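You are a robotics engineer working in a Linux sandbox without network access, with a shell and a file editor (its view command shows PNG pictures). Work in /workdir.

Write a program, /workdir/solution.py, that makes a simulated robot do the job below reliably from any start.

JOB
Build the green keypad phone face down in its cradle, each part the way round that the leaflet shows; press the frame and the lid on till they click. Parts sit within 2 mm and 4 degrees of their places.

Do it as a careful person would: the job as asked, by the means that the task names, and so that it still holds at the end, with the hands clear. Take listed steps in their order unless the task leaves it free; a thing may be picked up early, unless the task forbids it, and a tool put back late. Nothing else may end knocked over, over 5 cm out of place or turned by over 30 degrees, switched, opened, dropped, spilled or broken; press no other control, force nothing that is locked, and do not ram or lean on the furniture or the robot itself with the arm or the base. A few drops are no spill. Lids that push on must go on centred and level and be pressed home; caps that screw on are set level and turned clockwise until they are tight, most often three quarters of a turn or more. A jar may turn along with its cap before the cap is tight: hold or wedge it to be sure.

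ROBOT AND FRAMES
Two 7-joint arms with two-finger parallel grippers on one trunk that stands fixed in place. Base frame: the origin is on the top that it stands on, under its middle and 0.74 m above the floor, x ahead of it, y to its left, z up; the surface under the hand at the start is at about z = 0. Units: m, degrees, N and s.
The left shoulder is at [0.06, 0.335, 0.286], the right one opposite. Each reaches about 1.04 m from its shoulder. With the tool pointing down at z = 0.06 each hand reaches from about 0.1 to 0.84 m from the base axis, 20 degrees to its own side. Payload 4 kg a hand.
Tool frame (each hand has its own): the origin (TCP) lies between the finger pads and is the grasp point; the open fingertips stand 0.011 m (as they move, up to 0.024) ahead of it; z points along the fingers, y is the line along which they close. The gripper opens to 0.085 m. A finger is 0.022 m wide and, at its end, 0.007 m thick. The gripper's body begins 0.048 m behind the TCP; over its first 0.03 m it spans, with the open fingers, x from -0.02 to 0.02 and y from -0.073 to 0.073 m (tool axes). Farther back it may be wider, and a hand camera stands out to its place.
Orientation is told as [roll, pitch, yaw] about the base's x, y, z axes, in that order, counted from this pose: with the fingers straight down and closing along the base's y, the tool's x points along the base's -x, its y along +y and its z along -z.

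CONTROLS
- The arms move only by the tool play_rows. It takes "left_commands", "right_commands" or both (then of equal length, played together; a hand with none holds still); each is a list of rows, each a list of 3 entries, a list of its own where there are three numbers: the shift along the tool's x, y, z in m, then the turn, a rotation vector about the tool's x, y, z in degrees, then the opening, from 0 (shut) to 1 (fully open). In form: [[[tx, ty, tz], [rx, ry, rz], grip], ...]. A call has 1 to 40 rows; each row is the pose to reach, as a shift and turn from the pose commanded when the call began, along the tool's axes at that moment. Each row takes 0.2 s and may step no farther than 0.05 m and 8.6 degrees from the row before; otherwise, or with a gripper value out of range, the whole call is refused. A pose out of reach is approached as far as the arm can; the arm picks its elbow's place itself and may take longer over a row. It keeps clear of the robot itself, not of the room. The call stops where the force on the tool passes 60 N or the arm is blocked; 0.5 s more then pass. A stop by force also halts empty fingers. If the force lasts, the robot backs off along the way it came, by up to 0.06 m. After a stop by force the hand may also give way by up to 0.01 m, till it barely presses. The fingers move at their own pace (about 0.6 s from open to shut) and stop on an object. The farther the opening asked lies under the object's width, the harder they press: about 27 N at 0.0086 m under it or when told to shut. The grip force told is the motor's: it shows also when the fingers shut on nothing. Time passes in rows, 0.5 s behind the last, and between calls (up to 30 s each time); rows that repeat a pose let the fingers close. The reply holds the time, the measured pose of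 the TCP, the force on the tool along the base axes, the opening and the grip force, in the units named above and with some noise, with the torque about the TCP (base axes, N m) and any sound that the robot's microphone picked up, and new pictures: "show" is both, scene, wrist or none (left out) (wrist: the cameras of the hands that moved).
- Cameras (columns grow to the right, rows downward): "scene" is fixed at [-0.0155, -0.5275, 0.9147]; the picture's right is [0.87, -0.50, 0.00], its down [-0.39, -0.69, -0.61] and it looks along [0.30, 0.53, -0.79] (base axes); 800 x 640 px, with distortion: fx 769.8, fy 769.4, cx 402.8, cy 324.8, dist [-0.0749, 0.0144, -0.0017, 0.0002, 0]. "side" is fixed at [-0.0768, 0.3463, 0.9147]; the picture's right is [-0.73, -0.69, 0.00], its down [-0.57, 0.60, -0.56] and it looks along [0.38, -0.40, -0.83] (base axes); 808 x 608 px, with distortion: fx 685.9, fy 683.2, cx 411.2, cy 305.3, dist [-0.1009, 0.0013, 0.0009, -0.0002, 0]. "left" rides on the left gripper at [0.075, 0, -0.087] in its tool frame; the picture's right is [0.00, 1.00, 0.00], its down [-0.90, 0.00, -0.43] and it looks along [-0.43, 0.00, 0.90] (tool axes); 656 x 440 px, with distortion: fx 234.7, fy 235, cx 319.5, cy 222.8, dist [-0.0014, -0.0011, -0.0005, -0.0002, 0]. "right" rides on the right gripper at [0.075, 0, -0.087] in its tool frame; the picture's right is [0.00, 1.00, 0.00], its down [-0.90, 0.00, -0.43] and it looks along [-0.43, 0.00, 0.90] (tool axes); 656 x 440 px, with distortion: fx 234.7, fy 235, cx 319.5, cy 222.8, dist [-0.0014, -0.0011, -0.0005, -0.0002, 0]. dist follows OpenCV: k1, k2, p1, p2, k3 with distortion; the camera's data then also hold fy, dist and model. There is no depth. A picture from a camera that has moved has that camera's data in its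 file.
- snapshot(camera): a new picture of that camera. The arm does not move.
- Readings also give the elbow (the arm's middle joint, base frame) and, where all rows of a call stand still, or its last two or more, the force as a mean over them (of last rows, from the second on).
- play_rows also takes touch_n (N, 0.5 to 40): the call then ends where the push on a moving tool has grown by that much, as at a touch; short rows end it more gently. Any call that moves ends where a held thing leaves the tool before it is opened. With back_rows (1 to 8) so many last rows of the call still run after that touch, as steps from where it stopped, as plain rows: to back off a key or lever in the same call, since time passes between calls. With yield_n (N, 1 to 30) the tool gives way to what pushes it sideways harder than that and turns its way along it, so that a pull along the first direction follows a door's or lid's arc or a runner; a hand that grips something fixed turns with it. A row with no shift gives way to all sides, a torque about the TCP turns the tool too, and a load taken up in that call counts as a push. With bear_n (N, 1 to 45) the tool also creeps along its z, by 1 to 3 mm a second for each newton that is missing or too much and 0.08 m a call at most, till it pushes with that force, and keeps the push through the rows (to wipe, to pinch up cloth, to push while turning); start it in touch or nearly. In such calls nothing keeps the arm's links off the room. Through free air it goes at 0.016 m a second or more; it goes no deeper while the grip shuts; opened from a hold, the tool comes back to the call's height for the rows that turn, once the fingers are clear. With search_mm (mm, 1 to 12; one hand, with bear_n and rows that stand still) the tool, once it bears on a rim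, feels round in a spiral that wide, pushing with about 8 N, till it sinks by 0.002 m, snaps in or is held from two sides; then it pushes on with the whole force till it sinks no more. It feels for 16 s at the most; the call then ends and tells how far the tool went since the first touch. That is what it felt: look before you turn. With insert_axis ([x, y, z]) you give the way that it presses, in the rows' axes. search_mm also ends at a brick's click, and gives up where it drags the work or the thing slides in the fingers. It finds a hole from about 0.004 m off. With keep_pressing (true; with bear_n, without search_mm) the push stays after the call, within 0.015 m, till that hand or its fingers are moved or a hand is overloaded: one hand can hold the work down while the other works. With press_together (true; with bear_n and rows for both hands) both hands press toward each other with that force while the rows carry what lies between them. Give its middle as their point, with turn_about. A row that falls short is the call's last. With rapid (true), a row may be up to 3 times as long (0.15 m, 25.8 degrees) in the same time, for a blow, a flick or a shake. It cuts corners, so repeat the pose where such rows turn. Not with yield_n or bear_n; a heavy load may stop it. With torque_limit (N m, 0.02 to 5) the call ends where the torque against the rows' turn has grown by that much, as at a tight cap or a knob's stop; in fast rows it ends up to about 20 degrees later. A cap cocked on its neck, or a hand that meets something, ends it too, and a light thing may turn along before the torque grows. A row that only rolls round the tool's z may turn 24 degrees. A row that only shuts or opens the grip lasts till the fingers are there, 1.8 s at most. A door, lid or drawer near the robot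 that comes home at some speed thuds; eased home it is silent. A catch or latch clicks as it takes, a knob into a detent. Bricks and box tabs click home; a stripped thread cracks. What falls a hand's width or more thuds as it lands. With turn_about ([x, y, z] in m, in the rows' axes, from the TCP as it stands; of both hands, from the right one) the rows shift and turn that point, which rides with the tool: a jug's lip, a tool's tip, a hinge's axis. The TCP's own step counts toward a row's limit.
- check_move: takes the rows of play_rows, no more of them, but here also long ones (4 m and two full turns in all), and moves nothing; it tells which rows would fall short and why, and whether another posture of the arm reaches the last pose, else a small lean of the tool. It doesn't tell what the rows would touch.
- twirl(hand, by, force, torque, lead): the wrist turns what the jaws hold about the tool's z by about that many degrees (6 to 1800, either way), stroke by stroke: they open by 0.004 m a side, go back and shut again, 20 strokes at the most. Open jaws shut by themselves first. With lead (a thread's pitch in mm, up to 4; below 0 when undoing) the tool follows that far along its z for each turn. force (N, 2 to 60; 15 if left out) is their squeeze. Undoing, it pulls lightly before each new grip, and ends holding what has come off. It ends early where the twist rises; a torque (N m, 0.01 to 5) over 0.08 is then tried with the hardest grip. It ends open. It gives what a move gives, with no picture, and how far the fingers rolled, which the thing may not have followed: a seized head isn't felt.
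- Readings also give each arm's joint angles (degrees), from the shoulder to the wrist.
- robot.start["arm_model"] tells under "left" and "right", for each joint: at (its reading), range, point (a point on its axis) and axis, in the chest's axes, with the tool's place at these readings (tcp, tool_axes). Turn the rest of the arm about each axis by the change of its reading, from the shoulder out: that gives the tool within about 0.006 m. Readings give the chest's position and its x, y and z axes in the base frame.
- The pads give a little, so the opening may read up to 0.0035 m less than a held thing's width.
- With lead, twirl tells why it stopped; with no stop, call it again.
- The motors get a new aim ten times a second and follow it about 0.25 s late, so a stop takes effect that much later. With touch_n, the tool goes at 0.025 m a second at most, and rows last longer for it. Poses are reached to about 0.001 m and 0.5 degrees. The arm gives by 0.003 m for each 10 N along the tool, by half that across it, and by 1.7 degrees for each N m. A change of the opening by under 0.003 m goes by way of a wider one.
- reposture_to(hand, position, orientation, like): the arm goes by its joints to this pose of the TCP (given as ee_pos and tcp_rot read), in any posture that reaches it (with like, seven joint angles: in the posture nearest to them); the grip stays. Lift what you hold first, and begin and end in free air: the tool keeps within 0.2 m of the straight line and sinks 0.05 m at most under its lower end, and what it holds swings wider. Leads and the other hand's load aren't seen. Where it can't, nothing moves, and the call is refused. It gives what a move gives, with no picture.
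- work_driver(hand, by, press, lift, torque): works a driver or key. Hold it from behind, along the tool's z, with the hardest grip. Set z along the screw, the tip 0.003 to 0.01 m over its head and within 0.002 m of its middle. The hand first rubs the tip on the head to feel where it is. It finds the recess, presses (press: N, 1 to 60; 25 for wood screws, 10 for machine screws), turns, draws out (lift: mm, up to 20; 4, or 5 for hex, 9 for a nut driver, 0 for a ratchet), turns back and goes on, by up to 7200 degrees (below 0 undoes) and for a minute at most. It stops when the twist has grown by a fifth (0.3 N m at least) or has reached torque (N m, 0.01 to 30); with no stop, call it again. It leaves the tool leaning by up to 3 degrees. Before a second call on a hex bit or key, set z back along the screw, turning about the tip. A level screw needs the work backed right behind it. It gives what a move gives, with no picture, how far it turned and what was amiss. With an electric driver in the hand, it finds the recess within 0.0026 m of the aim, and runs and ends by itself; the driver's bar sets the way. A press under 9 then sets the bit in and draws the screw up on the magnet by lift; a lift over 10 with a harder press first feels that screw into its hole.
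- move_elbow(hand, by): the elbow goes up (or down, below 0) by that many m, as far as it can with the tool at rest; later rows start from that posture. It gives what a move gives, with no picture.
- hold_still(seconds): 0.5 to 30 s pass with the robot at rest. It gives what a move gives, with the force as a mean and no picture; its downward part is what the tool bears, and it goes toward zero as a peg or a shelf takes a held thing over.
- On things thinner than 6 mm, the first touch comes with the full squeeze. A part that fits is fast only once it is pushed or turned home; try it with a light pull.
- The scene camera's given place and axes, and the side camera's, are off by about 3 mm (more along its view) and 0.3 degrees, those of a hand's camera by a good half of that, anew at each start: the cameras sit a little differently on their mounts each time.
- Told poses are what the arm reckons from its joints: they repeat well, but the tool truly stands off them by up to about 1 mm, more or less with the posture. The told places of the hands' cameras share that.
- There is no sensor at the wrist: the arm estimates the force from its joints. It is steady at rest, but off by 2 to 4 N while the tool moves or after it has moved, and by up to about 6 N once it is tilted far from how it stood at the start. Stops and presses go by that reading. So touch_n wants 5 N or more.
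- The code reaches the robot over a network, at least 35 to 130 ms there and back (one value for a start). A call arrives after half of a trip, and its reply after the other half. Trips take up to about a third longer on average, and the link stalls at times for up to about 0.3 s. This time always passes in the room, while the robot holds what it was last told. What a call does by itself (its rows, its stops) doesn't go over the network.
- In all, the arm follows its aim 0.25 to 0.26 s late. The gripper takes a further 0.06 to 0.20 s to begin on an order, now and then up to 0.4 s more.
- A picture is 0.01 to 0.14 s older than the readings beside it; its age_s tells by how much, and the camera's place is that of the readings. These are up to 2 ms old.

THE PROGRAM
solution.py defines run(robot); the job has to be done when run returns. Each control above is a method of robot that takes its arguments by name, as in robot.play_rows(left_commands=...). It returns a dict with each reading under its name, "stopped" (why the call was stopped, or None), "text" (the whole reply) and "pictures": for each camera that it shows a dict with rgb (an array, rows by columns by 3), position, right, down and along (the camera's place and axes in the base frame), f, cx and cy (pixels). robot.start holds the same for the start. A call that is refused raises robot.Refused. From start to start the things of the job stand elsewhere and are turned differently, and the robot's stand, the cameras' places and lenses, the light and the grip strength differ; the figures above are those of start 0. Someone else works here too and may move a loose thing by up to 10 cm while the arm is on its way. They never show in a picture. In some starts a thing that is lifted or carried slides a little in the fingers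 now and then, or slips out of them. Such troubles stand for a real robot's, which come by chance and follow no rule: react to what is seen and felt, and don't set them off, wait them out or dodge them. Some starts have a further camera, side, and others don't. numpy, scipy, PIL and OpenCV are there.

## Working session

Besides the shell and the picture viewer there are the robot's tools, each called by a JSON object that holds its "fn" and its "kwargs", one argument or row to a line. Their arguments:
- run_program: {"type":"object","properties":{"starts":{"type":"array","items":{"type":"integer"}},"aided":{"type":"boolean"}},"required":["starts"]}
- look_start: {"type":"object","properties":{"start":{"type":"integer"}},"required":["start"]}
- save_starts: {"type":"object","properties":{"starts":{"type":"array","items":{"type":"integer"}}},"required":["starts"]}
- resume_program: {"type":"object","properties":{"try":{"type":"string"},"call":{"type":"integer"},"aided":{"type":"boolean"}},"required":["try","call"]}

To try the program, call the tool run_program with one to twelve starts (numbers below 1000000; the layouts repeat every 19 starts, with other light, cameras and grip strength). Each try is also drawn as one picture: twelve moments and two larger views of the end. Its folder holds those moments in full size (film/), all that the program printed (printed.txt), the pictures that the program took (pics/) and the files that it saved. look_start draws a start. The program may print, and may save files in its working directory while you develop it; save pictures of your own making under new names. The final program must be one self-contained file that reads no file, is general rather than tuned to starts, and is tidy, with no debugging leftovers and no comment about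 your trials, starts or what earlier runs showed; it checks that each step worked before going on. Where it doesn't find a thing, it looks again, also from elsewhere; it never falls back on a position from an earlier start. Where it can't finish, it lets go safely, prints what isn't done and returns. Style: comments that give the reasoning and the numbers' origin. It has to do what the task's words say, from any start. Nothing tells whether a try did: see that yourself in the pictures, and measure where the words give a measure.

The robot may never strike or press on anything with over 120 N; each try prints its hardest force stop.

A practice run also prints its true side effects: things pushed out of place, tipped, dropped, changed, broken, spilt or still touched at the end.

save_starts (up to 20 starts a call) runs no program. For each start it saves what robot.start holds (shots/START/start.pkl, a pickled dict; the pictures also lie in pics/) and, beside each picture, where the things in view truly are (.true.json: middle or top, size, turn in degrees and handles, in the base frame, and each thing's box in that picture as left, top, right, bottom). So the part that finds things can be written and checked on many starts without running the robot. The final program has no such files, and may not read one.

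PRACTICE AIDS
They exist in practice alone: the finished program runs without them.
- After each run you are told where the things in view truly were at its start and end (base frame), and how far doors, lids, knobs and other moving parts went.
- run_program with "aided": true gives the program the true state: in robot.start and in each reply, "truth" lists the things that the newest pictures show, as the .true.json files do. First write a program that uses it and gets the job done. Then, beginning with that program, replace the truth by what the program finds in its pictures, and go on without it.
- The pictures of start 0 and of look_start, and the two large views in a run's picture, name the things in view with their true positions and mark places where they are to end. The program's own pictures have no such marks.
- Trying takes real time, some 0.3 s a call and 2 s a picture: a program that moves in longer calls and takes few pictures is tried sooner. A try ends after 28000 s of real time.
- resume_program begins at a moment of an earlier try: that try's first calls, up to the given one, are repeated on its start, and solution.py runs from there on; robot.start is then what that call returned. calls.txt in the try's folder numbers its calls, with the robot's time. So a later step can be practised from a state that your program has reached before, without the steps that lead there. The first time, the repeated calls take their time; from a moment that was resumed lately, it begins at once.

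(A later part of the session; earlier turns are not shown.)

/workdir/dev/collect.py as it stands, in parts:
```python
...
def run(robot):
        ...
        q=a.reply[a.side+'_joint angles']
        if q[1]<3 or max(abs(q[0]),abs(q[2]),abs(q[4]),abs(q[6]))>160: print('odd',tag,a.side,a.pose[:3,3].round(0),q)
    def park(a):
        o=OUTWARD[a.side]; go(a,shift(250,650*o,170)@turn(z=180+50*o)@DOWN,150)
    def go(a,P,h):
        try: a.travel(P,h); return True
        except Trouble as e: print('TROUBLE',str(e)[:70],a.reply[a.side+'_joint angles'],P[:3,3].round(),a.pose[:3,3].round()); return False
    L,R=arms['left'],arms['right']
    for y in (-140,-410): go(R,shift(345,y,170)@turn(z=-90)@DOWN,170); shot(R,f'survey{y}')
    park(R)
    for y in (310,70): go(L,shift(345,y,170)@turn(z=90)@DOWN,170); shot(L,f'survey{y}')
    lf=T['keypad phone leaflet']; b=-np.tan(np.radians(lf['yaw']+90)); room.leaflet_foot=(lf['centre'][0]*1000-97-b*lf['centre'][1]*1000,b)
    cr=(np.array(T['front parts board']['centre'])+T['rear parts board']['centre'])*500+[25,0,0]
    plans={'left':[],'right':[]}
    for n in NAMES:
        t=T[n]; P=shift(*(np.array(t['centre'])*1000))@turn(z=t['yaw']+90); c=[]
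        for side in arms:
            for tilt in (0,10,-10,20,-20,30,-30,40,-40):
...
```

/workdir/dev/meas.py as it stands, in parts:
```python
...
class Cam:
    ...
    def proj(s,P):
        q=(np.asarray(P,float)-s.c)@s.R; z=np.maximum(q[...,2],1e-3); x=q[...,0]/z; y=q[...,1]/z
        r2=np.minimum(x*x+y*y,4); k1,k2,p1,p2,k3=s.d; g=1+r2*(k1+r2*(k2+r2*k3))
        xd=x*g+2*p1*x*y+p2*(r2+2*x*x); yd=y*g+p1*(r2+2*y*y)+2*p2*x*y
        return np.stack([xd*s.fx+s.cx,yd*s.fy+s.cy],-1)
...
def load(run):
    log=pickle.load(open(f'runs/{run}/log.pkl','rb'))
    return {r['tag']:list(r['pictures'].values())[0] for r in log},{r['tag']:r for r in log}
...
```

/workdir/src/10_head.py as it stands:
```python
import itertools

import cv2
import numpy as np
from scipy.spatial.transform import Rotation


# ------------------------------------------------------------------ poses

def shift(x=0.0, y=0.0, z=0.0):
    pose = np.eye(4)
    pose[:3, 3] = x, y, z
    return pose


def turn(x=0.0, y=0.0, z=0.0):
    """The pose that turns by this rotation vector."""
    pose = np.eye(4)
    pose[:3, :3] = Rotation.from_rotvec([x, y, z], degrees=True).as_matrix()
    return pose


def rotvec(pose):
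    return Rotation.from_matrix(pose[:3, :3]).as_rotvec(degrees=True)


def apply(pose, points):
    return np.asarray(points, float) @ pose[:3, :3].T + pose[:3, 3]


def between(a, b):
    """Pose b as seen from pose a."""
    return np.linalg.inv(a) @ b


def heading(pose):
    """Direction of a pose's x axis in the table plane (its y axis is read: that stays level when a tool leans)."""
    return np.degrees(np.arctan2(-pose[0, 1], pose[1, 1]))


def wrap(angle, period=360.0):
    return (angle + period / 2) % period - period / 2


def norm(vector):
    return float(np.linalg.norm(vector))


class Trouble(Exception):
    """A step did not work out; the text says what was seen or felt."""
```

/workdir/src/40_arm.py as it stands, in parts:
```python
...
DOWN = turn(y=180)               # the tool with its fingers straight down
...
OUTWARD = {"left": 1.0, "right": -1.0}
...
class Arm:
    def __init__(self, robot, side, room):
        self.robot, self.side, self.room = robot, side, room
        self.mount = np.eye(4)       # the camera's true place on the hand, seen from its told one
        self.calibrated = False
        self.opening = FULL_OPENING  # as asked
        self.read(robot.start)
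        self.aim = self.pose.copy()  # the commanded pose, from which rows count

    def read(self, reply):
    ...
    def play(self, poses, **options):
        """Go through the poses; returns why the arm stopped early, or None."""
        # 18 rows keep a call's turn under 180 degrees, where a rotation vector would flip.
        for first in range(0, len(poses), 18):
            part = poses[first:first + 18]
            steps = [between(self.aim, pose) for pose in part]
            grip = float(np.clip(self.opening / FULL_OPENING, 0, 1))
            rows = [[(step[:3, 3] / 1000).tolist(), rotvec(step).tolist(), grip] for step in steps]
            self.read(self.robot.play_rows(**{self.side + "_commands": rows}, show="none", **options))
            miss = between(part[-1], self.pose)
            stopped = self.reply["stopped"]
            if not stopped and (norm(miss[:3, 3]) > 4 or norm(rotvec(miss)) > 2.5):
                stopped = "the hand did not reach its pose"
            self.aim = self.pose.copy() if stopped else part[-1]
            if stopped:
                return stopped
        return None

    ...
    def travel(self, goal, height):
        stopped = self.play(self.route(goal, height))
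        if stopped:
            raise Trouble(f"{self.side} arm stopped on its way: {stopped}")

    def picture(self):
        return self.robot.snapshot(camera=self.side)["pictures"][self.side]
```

```bash
cd /workdir; python3 - <<'E'
s=open('src/40_arm.py').read()
s=s.replace('''    def picture(self):''','''    def park(self):
        """Swing out to the side with the elbow up, which leaves the whole table to the other arm."""
        if self.parked:
            return
        outward = OUTWARD[self.side]
        self.travel(shift(150, 720 * outward, 200) @ turn(z=180 + 77 * outward) @ DOWN, 150)
        self.read(self.robot.move_elbow(hand=self.side, by=0.3))
        self.aim, self.parked = self.pose.copy(), True

    def picture(self):''')
s=s.replace('''        self.calibrated = False
''','''        self.parked = False
''')
s=s.replace('''        # 18 rows keep''','''        self.parked = False
        # 18 rows keep''')
open('src/40_arm.py','w').write(s)
s=open('dev/collect.py').read()
s=s.replace("o=OUTWARD[a.side]; go(a,shift(250,650*o,170)@turn(z=180+50*o)@DOWN,150)","a.park(); print('park',a.reply[a.side+'_joint angles'],a.reply['text'][-100:] if a.reply['stopped'] else '')")
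s=s.replace("    for y in (-140,-410)","    park(L)\n    for y in (-140,-410)")
s=s.replace("P[:3,3].round(),a.pose[:3,3].round())","P[:3,3].round(),a.pose[:3,3].round(),a.force,[l for l in a.reply['text'].split('\\n') if 'reach' in l])")
open('dev/collect.py','w').write(s)
E
cat src/10_head.py src/40_arm.py dev/collect.py > solution.py
```

```text
(no output)
```

{"fn": "run_program", "kwargs": {
  "starts": [0,23,31,5,9,10,17,14],
  "aided": true
}}

```text
start 0: the program ran to its end; ended at 125 s after 98 calls; force stops 0; side effects: none; picture: runs/009_start0/film.png
truly, at the start (base frame, m): front shell middle [0.342, 0.24, 0.019], turned -83.0 degrees; rubber keypad middle [0.218, 0.224, 0.017], turned -83.0 degrees; small display middle [0.23, 0.13, 0.017], turned -83.0 degrees; earpiece middle [0.262, -0.206, 0.017], turned -93.0 degrees; logic board middle [0.354, 0.146, 0.017], turned -83.0 degrees; round loudspeaker middle [0.307, -0.208, 0.018], turned -93.0 degrees; square camera middle [0.303, -0.264, 0.018], turned -93.0 degrees; vibration motor middle [0.259, -0.262, 0.018], turned -93.0 degrees; slim battery middle [0.286, -0.145, 0.018], turned -93.0 degrees; middle frame middle [0.179, -0.001, 0.006], turned -51.0 degrees; battery lid middle [0.428, -0.349, 0.009], turned -139.0 degrees; keypad phone leaflet middle [0.611, 0.026, 0.133], turned -90.0 degrees; rear parts board middle [0.362, -0.208, 0.008], turned -93.0 degrees; front parts board middle [0.303, 0.187, 0.008], turned -83.0 degrees; red scrap tray middle [0.31, 0.445, 0.011], turned -90.0 degrees; camera leaflet middle [0.609, 0.6, 0.133], turned -90.0 degrees
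truly, at the end (base frame, m): front shell middle [0.342, 0.24, 0.019], turned -83.0 degrees; rubber keypad middle [0.218, 0.224, 0.017], turned -83.0 degrees; small display middle [0.23, 0.13, 0.017], turned -83.0 degrees; earpiece middle [0.262, -0.206, 0.017], turned -93.0 degrees; logic board middle [0.354, 0.146, 0.017], turned -83.0 degrees; round loudspeaker middle [0.307, -0.208, 0.018], turned -93.0 degrees; square camera middle [0.303, -0.264, 0.018], turned -93.0 degrees; vibration motor middle [0.259, -0.262, 0.018], turned -93.0 degrees; slim battery middle [0.286, -0.145, 0.018], turned -93.0 degrees; middle frame middle [0.179, -0.001, 0.006], turned -51.0 degrees; battery lid middle [0.428, -0.349, 0.009], turned -139.0 degrees; black rubber pad middle [0.14, -0.715, 0.018], turned -90.0 degrees; pink phone body middle [0.24, -0.715, 0.019], turned -90.0 degrees; phone parts board middle [0.24, -0.715, 0.008], turned -90.0 degrees; camera rest middle [0.3, 0.74, 0.008], turned -90.0 degrees; white phone screen middle [0.34, -0.715, 0.016], turned -90.0 degrees
park [-62.7, 19.5, 19.4, 104.8, -7.7, 57.0, 8.2] 
park [-87.3, 20.2, -13.4, 103.8, 5.5, 56.9, -5.4] 
park [-53.8, 20.4, 31.0, 105.3, -12.3, 57.4, 13.0] 
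low small display the hand did not reach its pose
park [-79.2, 19.7, -2.6, 104.2, 0.5, 56.3, -0.2] 
t 125.2

start 23: the program ran to its end; ended at 137 s after 100 calls; force stops 0; side effects: none; picture: runs/009_start23/film.png
truly, at the start (base frame, m): front shell middle [0.253, 0.177, 0.019], turned -66.0 degrees; rubber keypad middle [0.139, 0.125, 0.017], turned -66.0 degrees; small display middle [0.178, 0.04, 0.017], turned -66.0 degrees; earpiece middle [0.2, -0.259, 0.017], turned -90.0 degrees; logic board middle [0.292, 0.091, 0.017], turned -66.0 degrees; round loudspeaker middle [0.245, -0.259, 0.018], turned -90.0 degrees; square camera middle [0.245, -0.315, 0.018], turned -90.0 degrees; vibration motor middle [0.2, -0.315, 0.018], turned -90.0 degrees; slim battery middle [0.22, -0.197, 0.018], turned -90.0 degrees; middle frame middle [0.378, -0.213, 0.014], turned -81.0 degrees; battery lid middle [0.054, -0.152, 0.004], turned 167.0 degrees; keypad phone leaflet middle [0.572, -0.108, 0.133], turned -90.0 degrees; rear parts board middle [0.3, -0.255, 0.008], turned -90.0 degrees; front parts board middle [0.232, 0.115, 0.008], turned -66.0 degrees
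truly, at the end (base frame, m): front shell middle [0.253, 0.177, 0.019], turned -66.0 degrees; rubber keypad middle [0.139, 0.125, 0.017], turned -66.0 degrees; small display middle [0.178, 0.04, 0.017], turned -66.0 degrees; earpiece middle [0.2, -0.259, 0.017], turned -90.0 degrees; logic board middle [0.292, 0.091, 0.017], turned -66.0 degrees; round loudspeaker middle [0.245, -0.259, 0.018], turned -90.0 degrees; square camera middle [0.245, -0.315, 0.018], turned -90.0 degrees; vibration motor middle [0.2, -0.315, 0.018], turned -90.0 degrees; slim battery middle [0.22, -0.197, 0.018], turned -90.0 degrees; middle frame middle [0.378, -0.213, 0.014], turned -81.0 degrees; battery lid middle [0.054, -0.152, 0.004], turned 167.0 degrees; pink phone body middle [0.19, -0.765, 0.019], turned -90.0 degrees; black rubber pad middle [0.09, -0.765, 0.018], turned -90.0 degrees; phone parts board middle [0.19, -0.765, 0.008], turned -90.0 degrees; camera rest middle [0.25, 0.69, 0.008], turned -90.0 degrees; white phone screen middle [0.29, -0.765, 0.016], turned -90.0 degrees
park [-58.1, 19.8, 25.4, 105.0, -10.0, 57.2, 10.5] 
park [-73.2, 19.0, 5.3, 104.5, -2.1, 56.5, 2.5] 
plan vibration motor ('left', 0, 180, 0, 7)
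park [-53.5, 20.5, 31.4, 105.3, -12.2, 57.7, 13.0] 
park [-60.4, 19.8, 22.2, 104.8, -8.6, 57.3, 9.0] 
t 136.8

start 31: the program ran to its end; ended at 160 s after 104 calls; force stops 0; side effects: none; picture: runs/009_start31/film.png
truly, at the start (base frame, m): front shell middle [0.267, 0.133, 0.019], turned -77.0 degrees; rubber keypad middle [0.145, 0.105, 0.017], turned -77.0 degrees; small display middle [0.165, 0.014, 0.017], turned -77.0 degrees; earpiece middle [0.166, -0.309, 0.017], turned -96.0 degrees; logic board middle [0.287, 0.041, 0.017], turned -77.0 degrees; round loudspeaker middle [0.211, -0.314, 0.018], turned -96.0 degrees; square camera middle [0.205, -0.37, 0.018], turned -96.0 degrees; vibration motor middle [0.16, -0.365, 0.018], turned -96.0 degrees; slim battery middle [0.193, -0.25, 0.018], turned -96.0 degrees; middle frame middle [0.123, -0.454, 0.01], turned -40.0 degrees; battery lid middle [0.284, -0.456, 0.009], turned -154.0 degrees; keypad phone leaflet middle [0.55, -0.222, 0.133], turned -99.0 degrees; front parts board middle [0.233, 0.077, 0.008], turned -77.0 degrees; white phone screen middle [0.34, -0.815, 0.016], turned -90.0 degrees; rear parts board middle [0.266, -0.316, 0.008], turned -96.0 degrees; pink phone body middle [0.24, -0.815, 0.019], turned -90.0 degrees
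truly, at the end (base frame, m): front shell middle [0.267, 0.133, 0.019], turned -77.0 degrees; rubber keypad middle [0.145, 0.105, 0.017], turned -77.0 degrees; small display middle [0.165, 0.014, 0.017], turned -77.0 degrees; earpiece middle [0.166, -0.309, 0.017], turned -96.0 degrees; logic board middle [0.287, 0.041, 0.017], turned -77.0 degrees; round loudspeaker middle [0.211, -0.314, 0.018], turned -96.0 degrees; square camera middle [0.205, -0.37, 0.018], turned -96.0 degrees; vibration motor middle [0.16, -0.365, 0.018], turned -96.0 degrees; slim battery middle [0.193, -0.25, 0.018], turned -96.0 degrees; middle frame middle [0.123, -0.454, 0.01], turned -40.0 degrees; battery lid middle [0.284, -0.456, 0.009], turned -154.0 degrees; black rubber pad middle [0.14, -0.815, 0.018], turned -90.0 degrees; pink phone body middle [0.24, -0.815, 0.019], turned -90.0 degrees; phone parts board middle [0.24, -0.815, 0.008], turned -90.0 degrees; camera rest middle [0.3, 0.64, 0.008], turned -90.0 degrees; white phone screen middle [0.34, -0.815, 0.016], turned -90.0 degrees
park [-65.2, 19.2, 15.9, 104.8, -6.2, 56.8, 6.7] 
park [-76.5, 19.1, 0.9, 104.4, -0.4, 56.4, 0.7] 
plan earpiece ('right', 30, 0, 0, 14)
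plan middle frame ('right', -40, 180, 0, 20)
plan vibration motor ('right', 30, 0, 0, 11)
plan square camera ('right', 20, 0, 0, 16)
plan battery lid ('right', 0, 180, 0, 10)
park [-56.9, 20.0, 27.0, 105.3, -10.9, 57.2, 11.4] 
park [-58.9, 19.9, 24.6, 104.8, -9.9, 57.5, 10.5] 
t 159.6

start 5: the program ran to its end; ended at 132 s after 99 calls; force stops 0; side effects: none; picture: runs/009_start5/film.png
truly, at the start (base frame, m): front shell middle [0.302, 0.251, 0.019], turned -75.0 degrees; rubber keypad middle [0.182, 0.218, 0.017], turned -75.0 degrees; small display middle [0.206, 0.128, 0.017], turned -75.0 degrees; earpiece middle [0.223, -0.184, 0.017], turned -93.0 degrees; logic board middle [0.327, 0.16, 0.017], turned -75.0 degrees; round loudspeaker middle [0.268, -0.186, 0.018], turned -93.0 degrees; square camera middle [0.265, -0.242, 0.018], turned -93.0 degrees; vibration motor middle [0.22, -0.24, 0.018], turned -93.0 degrees; slim battery middle [0.247, -0.123, 0.018], turned -93.0 degrees; middle frame middle [0.339, -0.149, 0.014], turned -175.0 degrees; battery lid middle [0.192, -0.332, 0.004], turned -91.0 degrees; keypad phone leaflet middle [0.613, -0.115, 0.133], turned -88.0 degrees; rear parts board middle [0.323, -0.186, 0.008], turned -93.0 degrees; front parts board middle [0.271, 0.194, 0.008], turned -75.0 degrees; red scrap tray middle [0.31, 0.445, 0.011], turned -90.0 degrees
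truly, at the end (base frame, m): front shell middle [0.302, 0.251, 0.019], turned -75.0 degrees; rubber keypad middle [0.182, 0.218, 0.017], turned -75.0 degrees; small display middle [0.206, 0.128, 0.017], turned -75.0 degrees; earpiece middle [0.223, -0.184, 0.017], turned -93.0 degrees; logic board middle [0.327, 0.16, 0.017], turned -75.0 degrees; round loudspeaker middle [0.268, -0.186, 0.018], turned -93.0 degrees; square camera middle [0.265, -0.242, 0.018], turned -93.0 degrees; vibration motor middle [0.22, -0.24, 0.018], turned -93.0 degrees; slim battery middle [0.247, -0.123, 0.018], turned -93.0 degrees; middle frame middle [0.339, -0.149, 0.014], turned -175.0 degrees; battery lid middle [0.192, -0.332, 0.004], turned -91.0 degrees; black rubber pad middle [0.14, -0.715, 0.018], turned -90.0 degrees; pink phone body middle [0.24, -0.715, 0.019], turned -90.0 degrees; phone parts board middle [0.24, -0.715, 0.008], turned -90.0 degrees; camera rest middle [0.3, 0.74, 0.008], turned -90.0 degrees; white phone screen middle [0.34, -0.715, 0.016], turned -90.0 degrees
park [-55.5, 20.2, 28.6, 105.0, -11.0, 57.6, 11.7] 
park [-76.2, 19.2, 1.3, 104.4, -0.5, 56.5, 0.7] 
park [-57.3, 19.9, 26.8, 105.2, -11.0, 57.4, 11.6] 
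park [-66.0, 19.3, 14.9, 104.7, -6.0, 56.8, 6.3] 
t 131.7

start 9: the program ran to its end; ended at 139 s after 97 calls; force stops 0; side effects: none; picture: runs/009_start9/film.png
truly, at the start (base frame, m): front shell middle [0.398, 0.185, 0.019], turned -94.0 degrees; rubber keypad middle [0.273, 0.195, 0.017], turned -94.0 degrees; small display middle [0.266, 0.101, 0.017], turned -94.0 degrees; earpiece middle [0.212, -0.303, 0.017], turned -89.0 degrees; logic board middle [0.391, 0.092, 0.017], turned -94.0 degrees; round loudspeaker middle [0.257, -0.302, 0.018], turned -89.0 degrees; square camera middle [0.258, -0.358, 0.018], turned -89.0 degrees; vibration motor middle [0.213, -0.359, 0.018], turned -89.0 degrees; slim battery middle [0.231, -0.24, 0.018], turned -89.0 degrees; middle frame middle [0.356, -0.249, 0.014], turned -89.0 degrees; battery lid middle [0.349, -0.386, 0.012], turned -178.0 degrees; keypad phone leaflet middle [0.598, -0.068, 0.133], turned -89.0 degrees; rear parts board middle [0.312, -0.297, 0.008], turned -89.0 degrees; front parts board middle [0.35, 0.142, 0.008], turned -94.0 degrees
truly, at the end (base frame, m): front shell middle [0.398, 0.185, 0.019], turned -94.0 degrees; rubber keypad middle [0.273, 0.195, 0.017], turned -94.0 degrees; small display middle [0.266, 0.101, 0.017], turned -94.0 degrees; earpiece middle [0.212, -0.303, 0.017], turned -89.0 degrees; logic board middle [0.391, 0.092, 0.017], turned -94.0 degrees; round loudspeaker middle [0.257, -0.302, 0.018], turned -89.0 degrees; square camera middle [0.258, -0.358, 0.018], turned -89.0 degrees; vibration motor middle [0.213, -0.359, 0.018], turned -89.0 degrees; slim battery middle [0.231, -0.24, 0.018], turned -89.0 degrees; middle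 frame middle [0.356, -0.249, 0.014], turned -89.0 degrees; battery lid middle [0.349, -0.386, 0.012], turned -178.0 degrees; black rubber pad middle [0.14, -0.765, 0.018], turned -90.0 degrees; pink phone body middle [0.24, -0.765, 0.019], turned -90.0 degrees; phone parts board middle [0.24, -0.765, 0.008], turned -90.0 degrees; camera rest middle [0.3, 0.69, 0.008], turned -90.0 degrees; white phone screen middle [0.34, -0.765, 0.016], turned -90.0 degrees
park [-52.3, 20.8, 33.6, 105.3, -13.6, 58.0, 14.4] 
odd survey-140 right [ 345. -140.  170.] [167.1, -23.1, 123.5, 118.3, 24.6, 51.4, 32.3]
odd survey-410 right [ 345. -411.  170.] [104.6, -20.7, 109.6, 126.3, 25.7, 49.5, 78.8]
park [76.4, -21.2, 148.9, 105.2, 12.9, 57.2, -9.8] 
plan vibration motor ('left', 0, 180, 0, 6)
plan square camera ('right', 10, 0, 0, 13)
park [-59.5, 19.6, 23.2, 105.1, -8.9, 57.0, 9.3] 
odd cradle0 right [ 355. -137.   74.] [169.4, -43.2, 119.9, 123.8, 55.0, 46.6, 4.2]
odd cradle1 right [308. -78.  64.] [175.3, -64.1, 97.2, 124.5, 71.6, 69.8, -115.3]
TROUBLE right arm stopped on its way: the hand did not reach its pose [175.3, -66.0, 92.1, 123.6, 70.7, 75.3, -115.9] [273. 195.  74.] [306. -76.  79.] [-1.1  0.8  1.2] ['right hand out of reach, approached as far as the arm can: row 2 (row 2: joint 1 at its end (1 is at the shoulder); short by 0.026 m and 0.0 degrees)']
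odd square camera right [ 262. -358.   74.] [125.4, -85.6, 70.0, 140.9, 61.3, 99.3, 90.8]
odd square camera/side right [ 263. -418.   74.] [111.8, -83.3, 73.3, 138.6, 63.4, 99.1, 107.5]
odd square camera/low right [ 262. -358.   48.] [123.9, -83.3, 79.7, 142.4, 67.7, 91.8, 93.6]
odd battery lid right [ 350. -387.   69.] [123.0, -38.5, 120.4, 134.6, 58.3, 39.2, -135.5]
odd battery lid/side right [ 409. -384.   69.] [128.1, -43.5, 121.0, 123.9, 55.5, 45.8, -132.1]
park [75.7, -21.3, 148.1, 105.3, 13.2, 57.0, -10.1] 
t 139.2

start 10: the program ran to its end; ended at 137 s after 101 calls; force stops 0; side effects: none; picture: runs/009_start10/film.png
truly, at the start (base frame, m): front shell middle [0.331, 0.34, 0.019], turned -98.0 degrees; rubber keypad middle [0.207, 0.358, 0.017], turned -98.0 degrees; small display middle [0.193, 0.265, 0.017], turned -98.0 degrees; earpiece middle [0.19, -0.109, 0.017], turned -99.0 degrees; logic board middle [0.317, 0.247, 0.017], turned -98.0 degrees; round loudspeaker middle [0.234, -0.116, 0.018], turned -99.0 degrees; square camera middle [0.225, -0.171, 0.018], turned -99.0 degrees; vibration motor middle [0.181, -0.164, 0.018], turned -99.0 degrees; slim battery middle [0.22, -0.051, 0.018], turned -99.0 degrees; middle frame middle [0.192, 0.088, 0.006], turned 1.0 degrees; battery lid middle [0.321, -0.27, 0.009], turned 131.0 degrees; keypad phone leaflet middle [0.561, 0.029, 0.133], turned -87.0 degrees; front parts board middle [0.279, 0.3, 0.008], turned -98.0 degrees; rear parts board middle [0.289, -0.121, 0.008], turned -99.0 degrees; red scrap tray middle [0.31, 0.545, 0.011], turned -90.0 degrees
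truly, at the end (base frame, m): front shell middle [0.331, 0.34, 0.019], turned -98.0 degrees; rubber keypad middle [0.207, 0.358, 0.017], turned -98.0 degrees; small display middle [0.193, 0.265, 0.017], turned -98.0 degrees; earpiece middle [0.19, -0.109, 0.017], turned -99.0 degrees; logic board middle [0.317, 0.247, 0.017], turned -98.0 degrees; round loudspeaker middle [0.234, -0.116, 0.018], turned -99.0 degrees; square camera middle [0.225, -0.171, 0.018], turned -99.0 degrees; vibration motor middle [0.181, -0.164, 0.018], turned -99.0 degrees; slim battery middle [0.22, -0.051, 0.018], turned -99.0 degrees; middle frame middle [0.192, 0.088, 0.006], turned 1.0 degrees; battery lid middle [0.321, -0.27, 0.009], turned 131.0 degrees; black rubber pad middle [0.14, -0.615, 0.018], turned -90.0 degrees; pink phone body middle [0.24, -0.615, 0.019], turned -90.0 degrees; phone parts board middle [0.24, -0.615, 0.008], turned -90.0 degrees; orange phone cover middle [0.35, 0.7, 0.031], turned -90.0 degrees; press base middle [0.315, -0.82, 0.035], turned -90.0 degrees
park [-92.8, 20.8, -20.6, 103.7, 8.3, 57.0, -7.8] 
park [-57.4, 19.9, 26.1, 105.1, -10.1, 57.3, 10.8] 
TROUBLE left arm stopped on its way: the hand did not reach its pose [2.2, 32.4, -57.6, 108.2, 32.4, 57.6, 15.6] [345.  70. 170.] [348.  72. 169.] [ 0.3 -0.2  0.9] []
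plan rubber keypad ('right', 0, 180, 0, 9)
park [-68.5, 19.0, 11.1, 104.7, -4.2, 56.7, 4.5] 
park [-70.7, 19.1, 8.7, 104.5, -3.7, 56.6, 4.1] 
t 136.9

start 17: the program crashed; ended at 131 s after 98 calls; force stops 0; side effects: none; picture: runs/009_start17/film.png
truly, at the start (base frame, m): front shell middle [0.303, 0.298, 0.019], turned -97.0 degrees; rubber keypad middle [0.179, 0.313, 0.017], turned -97.0 degrees; small display middle [0.168, 0.22, 0.017], turned -97.0 degrees; earpiece middle [0.162, -0.056, 0.017], turned -102.0 degrees; logic board middle [0.292, 0.205, 0.017], turned -97.0 degrees; round loudspeaker middle [0.206, -0.066, 0.018], turned -102.0 degrees; square camera middle [0.194, -0.121, 0.018], turned -102.0 degrees; vibration motor middle [0.15, -0.111, 0.018], turned -102.0 degrees; slim battery middle [0.195, 0.0, 0.018], turned -102.0 degrees; middle frame middle [0.289, -0.062, 0.014], turned -21.0 degrees; battery lid middle [0.278, -0.295, 0.004], turned 97.0 degrees; keypad phone leaflet middle [0.594, 0.16, 0.133], turned -84.0 degrees; rear parts board middle [0.261, -0.074, 0.008], turned -102.0 degrees; front parts board middle [0.253, 0.257, 0.008], turned -97.0 degrees; red scrap tray middle [0.31, 0.545, 0.011], turned -90.0 degrees
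truly, at the end (base frame, m): front shell middle [0.303, 0.298, 0.019], turned -97.0 degrees; rubber keypad middle [0.179, 0.313, 0.017], turned -97.0 degrees; small display middle [0.168, 0.22, 0.017], turned -97.0 degrees; earpiece middle [0.162, -0.056, 0.017], turned -102.0 degrees; logic board middle [0.292, 0.205, 0.017], turned -97.0 degrees; round loudspeaker middle [0.206, -0.066, 0.018], turned -102.0 degrees; square camera middle [0.194, -0.121, 0.018], turned -102.0 degrees; vibration motor middle [0.15, -0.111, 0.018], turned -102.0 degrees; slim battery middle [0.195, 0.0, 0.018], turned -102.0 degrees; middle frame middle [0.289, -0.062, 0.014], turned -21.0 degrees; battery lid middle [0.278, -0.295, 0.004], turned 97.0 degrees; orange phone cover middle [0.35, 0.7, 0.031], turned -90.0 degrees; camera rest middle [0.3, 0.84, 0.008], turned -90.0 degrees; red scrap tray middle [0.31, 0.545, 0.011], turned -90.0 degrees; white phone screen middle [0.34, -0.615, 0.016], turned -90.0 degrees; rear parts board middle [0.261, -0.074, 0.008], turned -102.0 degrees
park [-76.5, 19.2, 1.1, 104.3, -0.5, 56.6, 0.9] 
park [-51.2, 21.0, 35.1, 105.4, -14.3, 58.0, 15.4] 
plan rubber keypad ('right', 10, 180, 0, 11)
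park [-59.9, 19.7, 22.7, 104.9, -8.9, 57.2, 9.3] 
TROUBLE right arm stopped on its way: the hand did not reach its pose [76.3, 60.8, 5.8, 50.5, -15.7, 71.4, -75.0] [183. 313.  74.] [186. 311.  72.] [-1.6 -0.7  0.2] []
Traceback (most recent call last):
  File "solution.py", line 316, in run
    park(a)
    ~~~~^^^
  File "solution.py", line 277, in park
    a.park(); print('park',a.reply[a.side+'_joint angles'],a.reply['text'][-100:] if a.reply['stopped'] else '')
    ~~~~~~^^
  File "solution.py", line 256, in park
    self.travel(shift(150, 720 * outward, 200) @ turn(z=180 + 77 * outward) @ DOWN, 150)
    ~~~~~~~~~~~^^^^^^^^^^^^^^^^^^^^^^^^^^^^^^^^^^^^^^^^^^^^^^^^^^^^^^^^^^^^^^^^^^^^^^^^^
  File "solution.py", line 249, in travel
    raise Trouble(f"{self.side} arm stopped on its way: {stopped}")
<run_path>.Trouble: right arm stopped on its way: the hand did not reach its pose

start 14: the program ran to its end; ended at 130 s after 99 calls; force stops 0; side effects: none; picture: runs/009_start14/film.png
truly, at the start (base frame, m): front shell middle [0.293, 0.279, 0.019], turned -75.0 degrees; rubber keypad middle [0.172, 0.246, 0.017], turned -75.0 degrees; small display middle [0.197, 0.156, 0.017], turned -75.0 degrees; earpiece middle [0.256, -0.069, 0.017], turned -126.0 degrees; logic board middle [0.317, 0.188, 0.017], turned -75.0 degrees; round loudspeaker middle [0.292, -0.095, 0.018], turned -126.0 degrees; square camera middle [0.26, -0.141, 0.018], turned -126.0 degrees; vibration motor middle [0.223, -0.115, 0.018], turned -126.0 degrees; slim battery middle [0.308, -0.03, 0.018], turned -126.0 degrees; middle frame middle [0.183, -0.239, 0.006], turned 51.0 degrees; battery lid middle [0.387, -0.149, 0.012], turned 34.0 degrees; keypad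 phone leaflet middle [0.612, 0.046, 0.133], turned -91.0 degrees; rear parts board middle [0.339, -0.124, 0.008], turned -126.0 degrees; front parts board middle [0.262, 0.222, 0.008], turned -75.0 degrees; red scrap tray middle [0.31, 0.545, 0.011], turned -90.0 degrees
truly, at the end (base frame, m): front shell middle [0.293, 0.279, 0.019], turned -75.0 degrees; rubber keypad middle [0.172, 0.246, 0.017], turned -75.0 degrees; small display middle [0.197, 0.156, 0.017], turned -75.0 degrees; earpiece middle [0.256, -0.069, 0.017], turned -126.0 degrees; logic board middle [0.317, 0.188, 0.017], turned -75.0 degrees; round loudspeaker middle [0.292, -0.095, 0.018], turned -126.0 degrees; square camera middle [0.26, -0.141, 0.018], turned -126.0 degrees; vibration motor middle [0.223, -0.115, 0.018], turned -126.0 degrees; slim battery middle [0.308, -0.03, 0.018], turned -126.0 degrees; middle frame middle [0.183, -0.239, 0.006], turned 51.0 degrees; battery lid middle [0.387, -0.149, 0.012], turned 34.0 degrees; black rubber pad middle [0.14, -0.615, 0.018], turned -90.0 degrees; pink phone body middle [0.24, -0.615, 0.019], turned -90.0 degrees; phone parts board middle [0.24, -0.615, 0.008], turned -90.0 degrees; orange phone cover middle [0.35, 0.7, 0.031], turned -90.0 degrees; press base middle [0.315, -0.82, 0.035], turned -90.0 degrees
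park [-68.7, 19.2, 11.2, 104.6, -4.4, 56.8, 4.8] 
park [-54.8, 20.3, 29.8, 105.2, -12.0, 57.6, 12.6] 
park [-60.3, 19.5, 22.3, 105.2, -8.7, 56.9, 9.1] 
park [-57.8, 19.9, 25.7, 105.2, -10.1, 57.1, 10.7] 
t 130.2
```

```bash
cd /workdir; cat > dev/data.py <<'E'
import pickle, glob, numpy as np
RUNS=sorted(glob.glob('/workdir/runs/007_*/log.pkl')+glob.glob('/workdir/runs/009_*/log.pkl'))
def logs(sel=None):
    for f in RUNS:
        s=int(f.split('start')[1].split('/')[0])
        if sel is None or s in sel: yield s,pickle.load(open(f,'rb'))
E
python3 - <<'E'
import sys; sys.path.insert(0,'dev')
from meas import *
from data import *
PR={'front shell':[('green',0,22.5,1.5),('green',50,13,1.5),('window',20,0,1.5)],'rubber keypad':[('white',0,6.5,3),('bar',19,0,3)],'small display':[('silver',10,0,3),('flex',-18,0,3)],
'earpiece':[('gold',0,0,3),('black',0,7.6,3)],'logic board':[('blue',-55,5,1.5),('blue',56,0,1.5),('goldpad',-34,9,3),('shield',10,0,5)],'round loudspeaker':[('disc',0,0,6),('ring',0,9,6)],
'square camera':[('orange',4.2,4.2,4),('lens',0,0,6)],'vibration motor':[('red',6.2,0,6),('patch',0,0,6)],'slim battery':[('band',24,0,6),('label',16,0,6)],'middle frame':[('frame',-25,0,6),('frame',45,15,6)],'battery lid':[('lid',0,0,9),('lid',40,-15,9)]}
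S={}
for s,log in logs():
  for side in ('left','right'):
    mats=[]
    for l in log:
        if l['side']!=side: continue
        im=l['pic']['rgb'][:250].reshape(-1,3).astype(float)+4; lg=np.log(im)
        a=lg[:,0]-lg[:,1]; b=lg[:,2]-lg[:,1]
        m=(a<-0.08)&(a>-0.6)&(b>-0.3)&(b<0.14)&(im[:,1]>45)
        mats.append(np.median(im[m],0)-4 if m.mean()>0.05 else np.full(3,np.nan))
    mats=np.array(mats); sv=mats[:2].mean(0)
    print(s,side,'survey mat',mats[0].round(),mats[1].round(),'all g range',np.nanmin(mats[:,1]),np.nanmax(mats[:,1]),'chroma sd',np.nanstd(np.log(mats[:,[0,2]]/mats[:,[1]]),0).round(3))
E
```

```text
1 left survey mat [ 89. 121. 116.] [ 86. 119. 113.] all g range 98.0 127.0 chroma sd [0.064 0.033]
1 right survey mat [ 80. 107. 100.] [72. 97. 91.] all g range 91.0 108.0 chroma sd [0.007 0.006]
12 left survey mat [108. 134. 121.] [ 99. 123. 112.] all g range 109.0 142.0 chroma sd [0.006 0.005]
12 right survey mat [ 95. 121. 109.] [102. 131. 117.] all g range 110.0 156.0 chroma sd [0.006 0.004]
15 left survey mat [113. 153. 155.] [106. 145. 147.] all g range 124.0 202.0 chroma sd [0.068 0.031]
15 right survey mat [ 85. 111. 106.] [ 94. 122. 117.] all g range 101.0 152.0 chroma sd [0.006 0.005]
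18 left survey mat [ 89. 114. 106.] [ 81. 104.  97.] all g range 99.0 129.0 chroma sd [0.005 0.004]
18 right survey mat [77. 98. 93.] [ 86. 109. 104.] all g range 97.0 127.0 chroma sd [0.006 0.002]
4 left survey mat [ 89. 118. 104.] [ 92. 121. 106.] all g range 88.0 127.0 chroma sd [0.007 0.008]
4 right survey mat [ 93. 117. 102.] [ 98. 123. 109.] all g range 106.0 123.0 chroma sd [0.005 0.005]
8 left survey mat [ 82. 106. 101.] [ 83. 110. 104.] all g range 93.0 124.0 chroma sd [0.009 0.003]
8 right survey mat [118. 157. 149.] [133. 177. 168.] all g range 141.0 177.0 chroma sd [0.042 0.023]
0 left survey mat [77. 99. 90.] [ 78. 100.  90.] all g range 86.0 115.0 chroma sd [0.006 0.005]
0 right survey mat [77. 99. 92.] [ 79. 102.  95.] all g range 84.0 110.0 chroma sd [0.003 0.006]
10 left survey mat [ 99. 133. 124.] [103. 140. 130.] all g range 111.0 154.0 chroma sd [0.078 0.043]
10 right survey mat [ 91. 127. 121.] [ 81. 114. 108.] all g range 101.0 127.0 chroma sd [0.016 0.011]
14 left survey mat [ 76. 100.  97.] [ 83. 110. 105.] all g range 93.0 120.0 chroma sd [0.009 0.006]
14 right survey mat [ 82. 109. 107.] [73. 99. 97.] all g range 80.0 113.0 chroma sd [0.068 0.038]
23 left survey mat [ 90. 117. 106.] [ 90. 118. 106.] all g range 105.0 149.0 chroma sd [0.008 0.008]
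23 right survey mat [ 78. 103.  94.] [ 99. 130. 119.] all g range 96.0 130.0 chroma sd [0.007 0.004]
31 left survey mat [75. 98. 96.] [ 84. 110. 107.] all g range 94.0 115.0 chroma sd [0.006 0.004]
31 right survey mat [74. 94. 91.] [ 81. 104.  98.] all g range 90.0 132.0 chroma sd [0.008 0.006]
5 left survey mat [ 93. 122. 115.] [ 93. 122. 114.] all g range 104.0 145.0 chroma sd [0.006 0.005]
5 right survey mat [ 77. 102.  92.] [ 76. 100.  91.] all g range 84.0 105.0 chroma sd [0.005 0.007]
9 left survey mat [ 86. 111.  99.] [ 89. 114. 103.] all g range 94.0 125.0 chroma sd [0.007 0.005]
9 right survey mat [117. 149. 133.] [121. 155. 139.] all g range 118.0 158.0 chroma sd [0.003 0.003]
```

```bash
cd /workdir; cat > dev/col.py <<'E'
import sys; sys.path.insert(0,'dev')
from meas import *
from data import *
PR={'front shell':[('green',0,22.5,1.5),('window',20,0,1.5)],'rubber keypad':[('white',0,6.5,3),('bar',19,0,3)],'small display':[('silver',10,0,3),('flex',-18,0,3)],
'earpiece':[('gold',0,0,3)],'logic board':[('blue',-55,5,1.5),('blue',56,0,1.5),('goldpad',-34,9,3),('shield',10,0,5)],'round loudspeaker':[('disc',0,0,6)],
'square camera':[('lens',0,0,6)],'vibration motor':[('red',6.2,0,6),('patch',0,0,6)],'slim battery':[('band',24,0,6),('label',16,0,6)],'middle frame':[('frame',-25,0,6),('frame',45,15,6)],'battery lid':[('lid',0,0,9),('lid',40,-15,9)],
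'front parts board':[('board',0,0,8),('board',-35,0,8)]}
S={}
for s,log in logs():
  for side in ('left','right'):
    L=[l for l in log if l['side']==side]
    im=np.vstack([l['pic']['rgb'][:250].reshape(-1,3) for l in L[:2]]).astype(float)+4; lg=np.log(im)
    a=lg[:,0]-lg[:,1]; b=lg[:,2]-lg[:,1]
    m=(a<-0.08)&(a>-0.6)&(b>-0.3)&(b<0.14)&(im[:,1]>45)
    gain=np.array([92,120,112])/(np.median(im[m],0)-4)
    for l in L:
        c=Cam(l['pic'])
        for n,pr in PR.items():
            t=l['truth'].get(n)
            if t is None: continue
            th=np.radians(t['yaw']+90); o=np.array(t['centre'])*1000; o[2]-=t['size'][2]*500
            for name,u,v,z in pr:
                p=o+[u*np.cos(th)-v*np.sin(th),u*np.sin(th)+v*np.cos(th),z]
                if np.linalg.norm(p-c.c)>(330 if name in('board','lid','frame','window','silver','blue') else 200): continue
                x,y=c.proj(p)
                if 5<x<650 and 5<y<240: S.setdefault(name,[]).append(c.rgb[int(y)-1:int(y)+2,int(x)-1:int(x)+2].mean((0,1))*gain)
        if l['tag']=='cradle1': S.setdefault('cradle',[]).append(c.rgb[90:110,310:330].mean((0,1))*gain)
for k,v in S.items():
    v=np.array(v); lg=np.log(v+20); l=lg.mean(1); a=lg[:,0]-lg[:,1]; b=lg[:,2]-(lg[:,0]+lg[:,1])/2
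    q=lambda x:np.percentile(x,[3,16,50,84,97]).round(2)
    print('%-8s'%k,len(v),np.median(v,0).round(),'l',q(l),'a',q(a),'b',q(b))
E
python3 dev/col.py
```

```text
window   74 [29. 29. 32.] l [3.55 3.69 3.92 4.08 4.17] a [-0.11 -0.08 -0.01  0.02  0.04] b [0.04 0.05 0.07 0.12 0.18]
silver   72 [162. 160. 154.] l [4.9  4.98 5.19 5.36 5.57] a [-0.01  0.    0.01  0.03  0.05] b [-0.05 -0.04 -0.04 -0.03 -0.02]
blue     175 [ 51.  75. 121.] l [4.27 4.42 4.59 4.76 4.91] a [-0.43 -0.39 -0.28 -0.2  -0.14] b [0.31 0.41 0.51 0.63 0.67]
board    162 [143. 152. 161.] l [4.88 4.99 5.14 5.25 5.31] a [-0.07 -0.06 -0.05 -0.04 -0.03] b [0.06 0.07 0.08 0.09 0.1 ]
frame    164 [62. 62. 64.] l [4.13 4.23 4.42 4.54 4.62] a [-0.03 -0.02 -0.01  0.    0.01] b [0.01 0.02 0.03 0.04 0.05]
cradle   26 [177. 170. 155.] l [5.04 5.18 5.23 5.32 5.35] a [0.02 0.03 0.04 0.04 0.05] b [-0.11 -0.1  -0.1  -0.09 -0.09]
green    30 [27. 62. 40.] l [3.79 3.9  4.12 4.25 4.39] a [-0.67 -0.61 -0.56 -0.48 -0.43] b [-0.06 -0.05 -0.03 -0.02 -0.01]
shield   63 [150. 146. 143.] l [4.88 4.94 5.11 5.35 5.53] a [-0.    0.    0.02  0.04  0.06] b [-0.05 -0.04 -0.03 -0.02 -0.01]
gold     55 [163. 129.  67.] l [4.62 4.74 4.9  5.05 5.24] a [0.06 0.19 0.21 0.23 0.25] b [-0.69 -0.68 -0.65 -0.57 -0.37]
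disc     133 [42. 42. 43.] l [3.87 3.99 4.13 4.37 4.53] a [-0.02 -0.01  0.01  0.02  0.03] b [-0.    0.    0.01  0.03  0.04]
lens     129 [36. 35. 43.] l [3.51 3.89 4.06 4.37 4.72] a [-0.05 -0.01  0.01  0.03  0.15] b [-0.17  0.04  0.1   0.15  0.29]
red      65 [146.  58.  56.] l [4.25 4.45 4.61 4.84 5.31] a [0.11 0.49 0.76 0.85 0.92] b [-0.5  -0.46 -0.4  -0.23 -0.1 ]
patch    61 [163. 142. 140.] l [4.81 4.97 5.12 5.41 5.57] a [0.01 0.03 0.06 0.18 0.31] b [-0.17 -0.11 -0.06 -0.03  0.01]
band     129 [144.  44.  42.] l [4.25 4.37 4.46 4.6  4.86] a [0.41 0.8  0.93 0.97 1.  ] b [-0.55 -0.54 -0.51 -0.45 -0.29]
label    92 [186. 177. 153.] l [4.63 5.11 5.25 5.34 5.43] a [0.02 0.03 0.04 0.05 0.66] b [-0.45 -0.16 -0.15 -0.14 -0.13]
lid      136 [ 54. 121.  80.] l [4.33 4.48 4.63 4.73 4.83] a [-0.73 -0.71 -0.66 -0.57 -0.5 ] b [-0.05 -0.04 -0.02 -0.01 -0.  ]
white    38 [163. 158. 154.] l [5.03 5.1  5.19 5.26 5.36] a [-0.    0.    0.02  0.03  0.04] b [-0.05 -0.04 -0.04 -0.03 -0.03]
bar      51 [ 50.  79. 119.] l [4.36 4.44 4.58 4.83 5.2 ] a [-0.45 -0.42 -0.36 -0.2  -0.04] b [0.04 0.33 0.51 0.59 0.61]
goldpad  63 [225. 178.  92.] l [4.71 4.79 5.16 5.35 5.47] a [0.05 0.12 0.2  0.23 0.26] b [-0.7  -0.69 -0.67 -0.6  -0.45]
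flex     2 [165.  96.  26.] l [4.58 4.59 4.6  4.61 4.61] a [0.46 0.46 0.46 0.46 0.46] b [-1.17 -1.17 -1.17 -1.16 -1.16]
```

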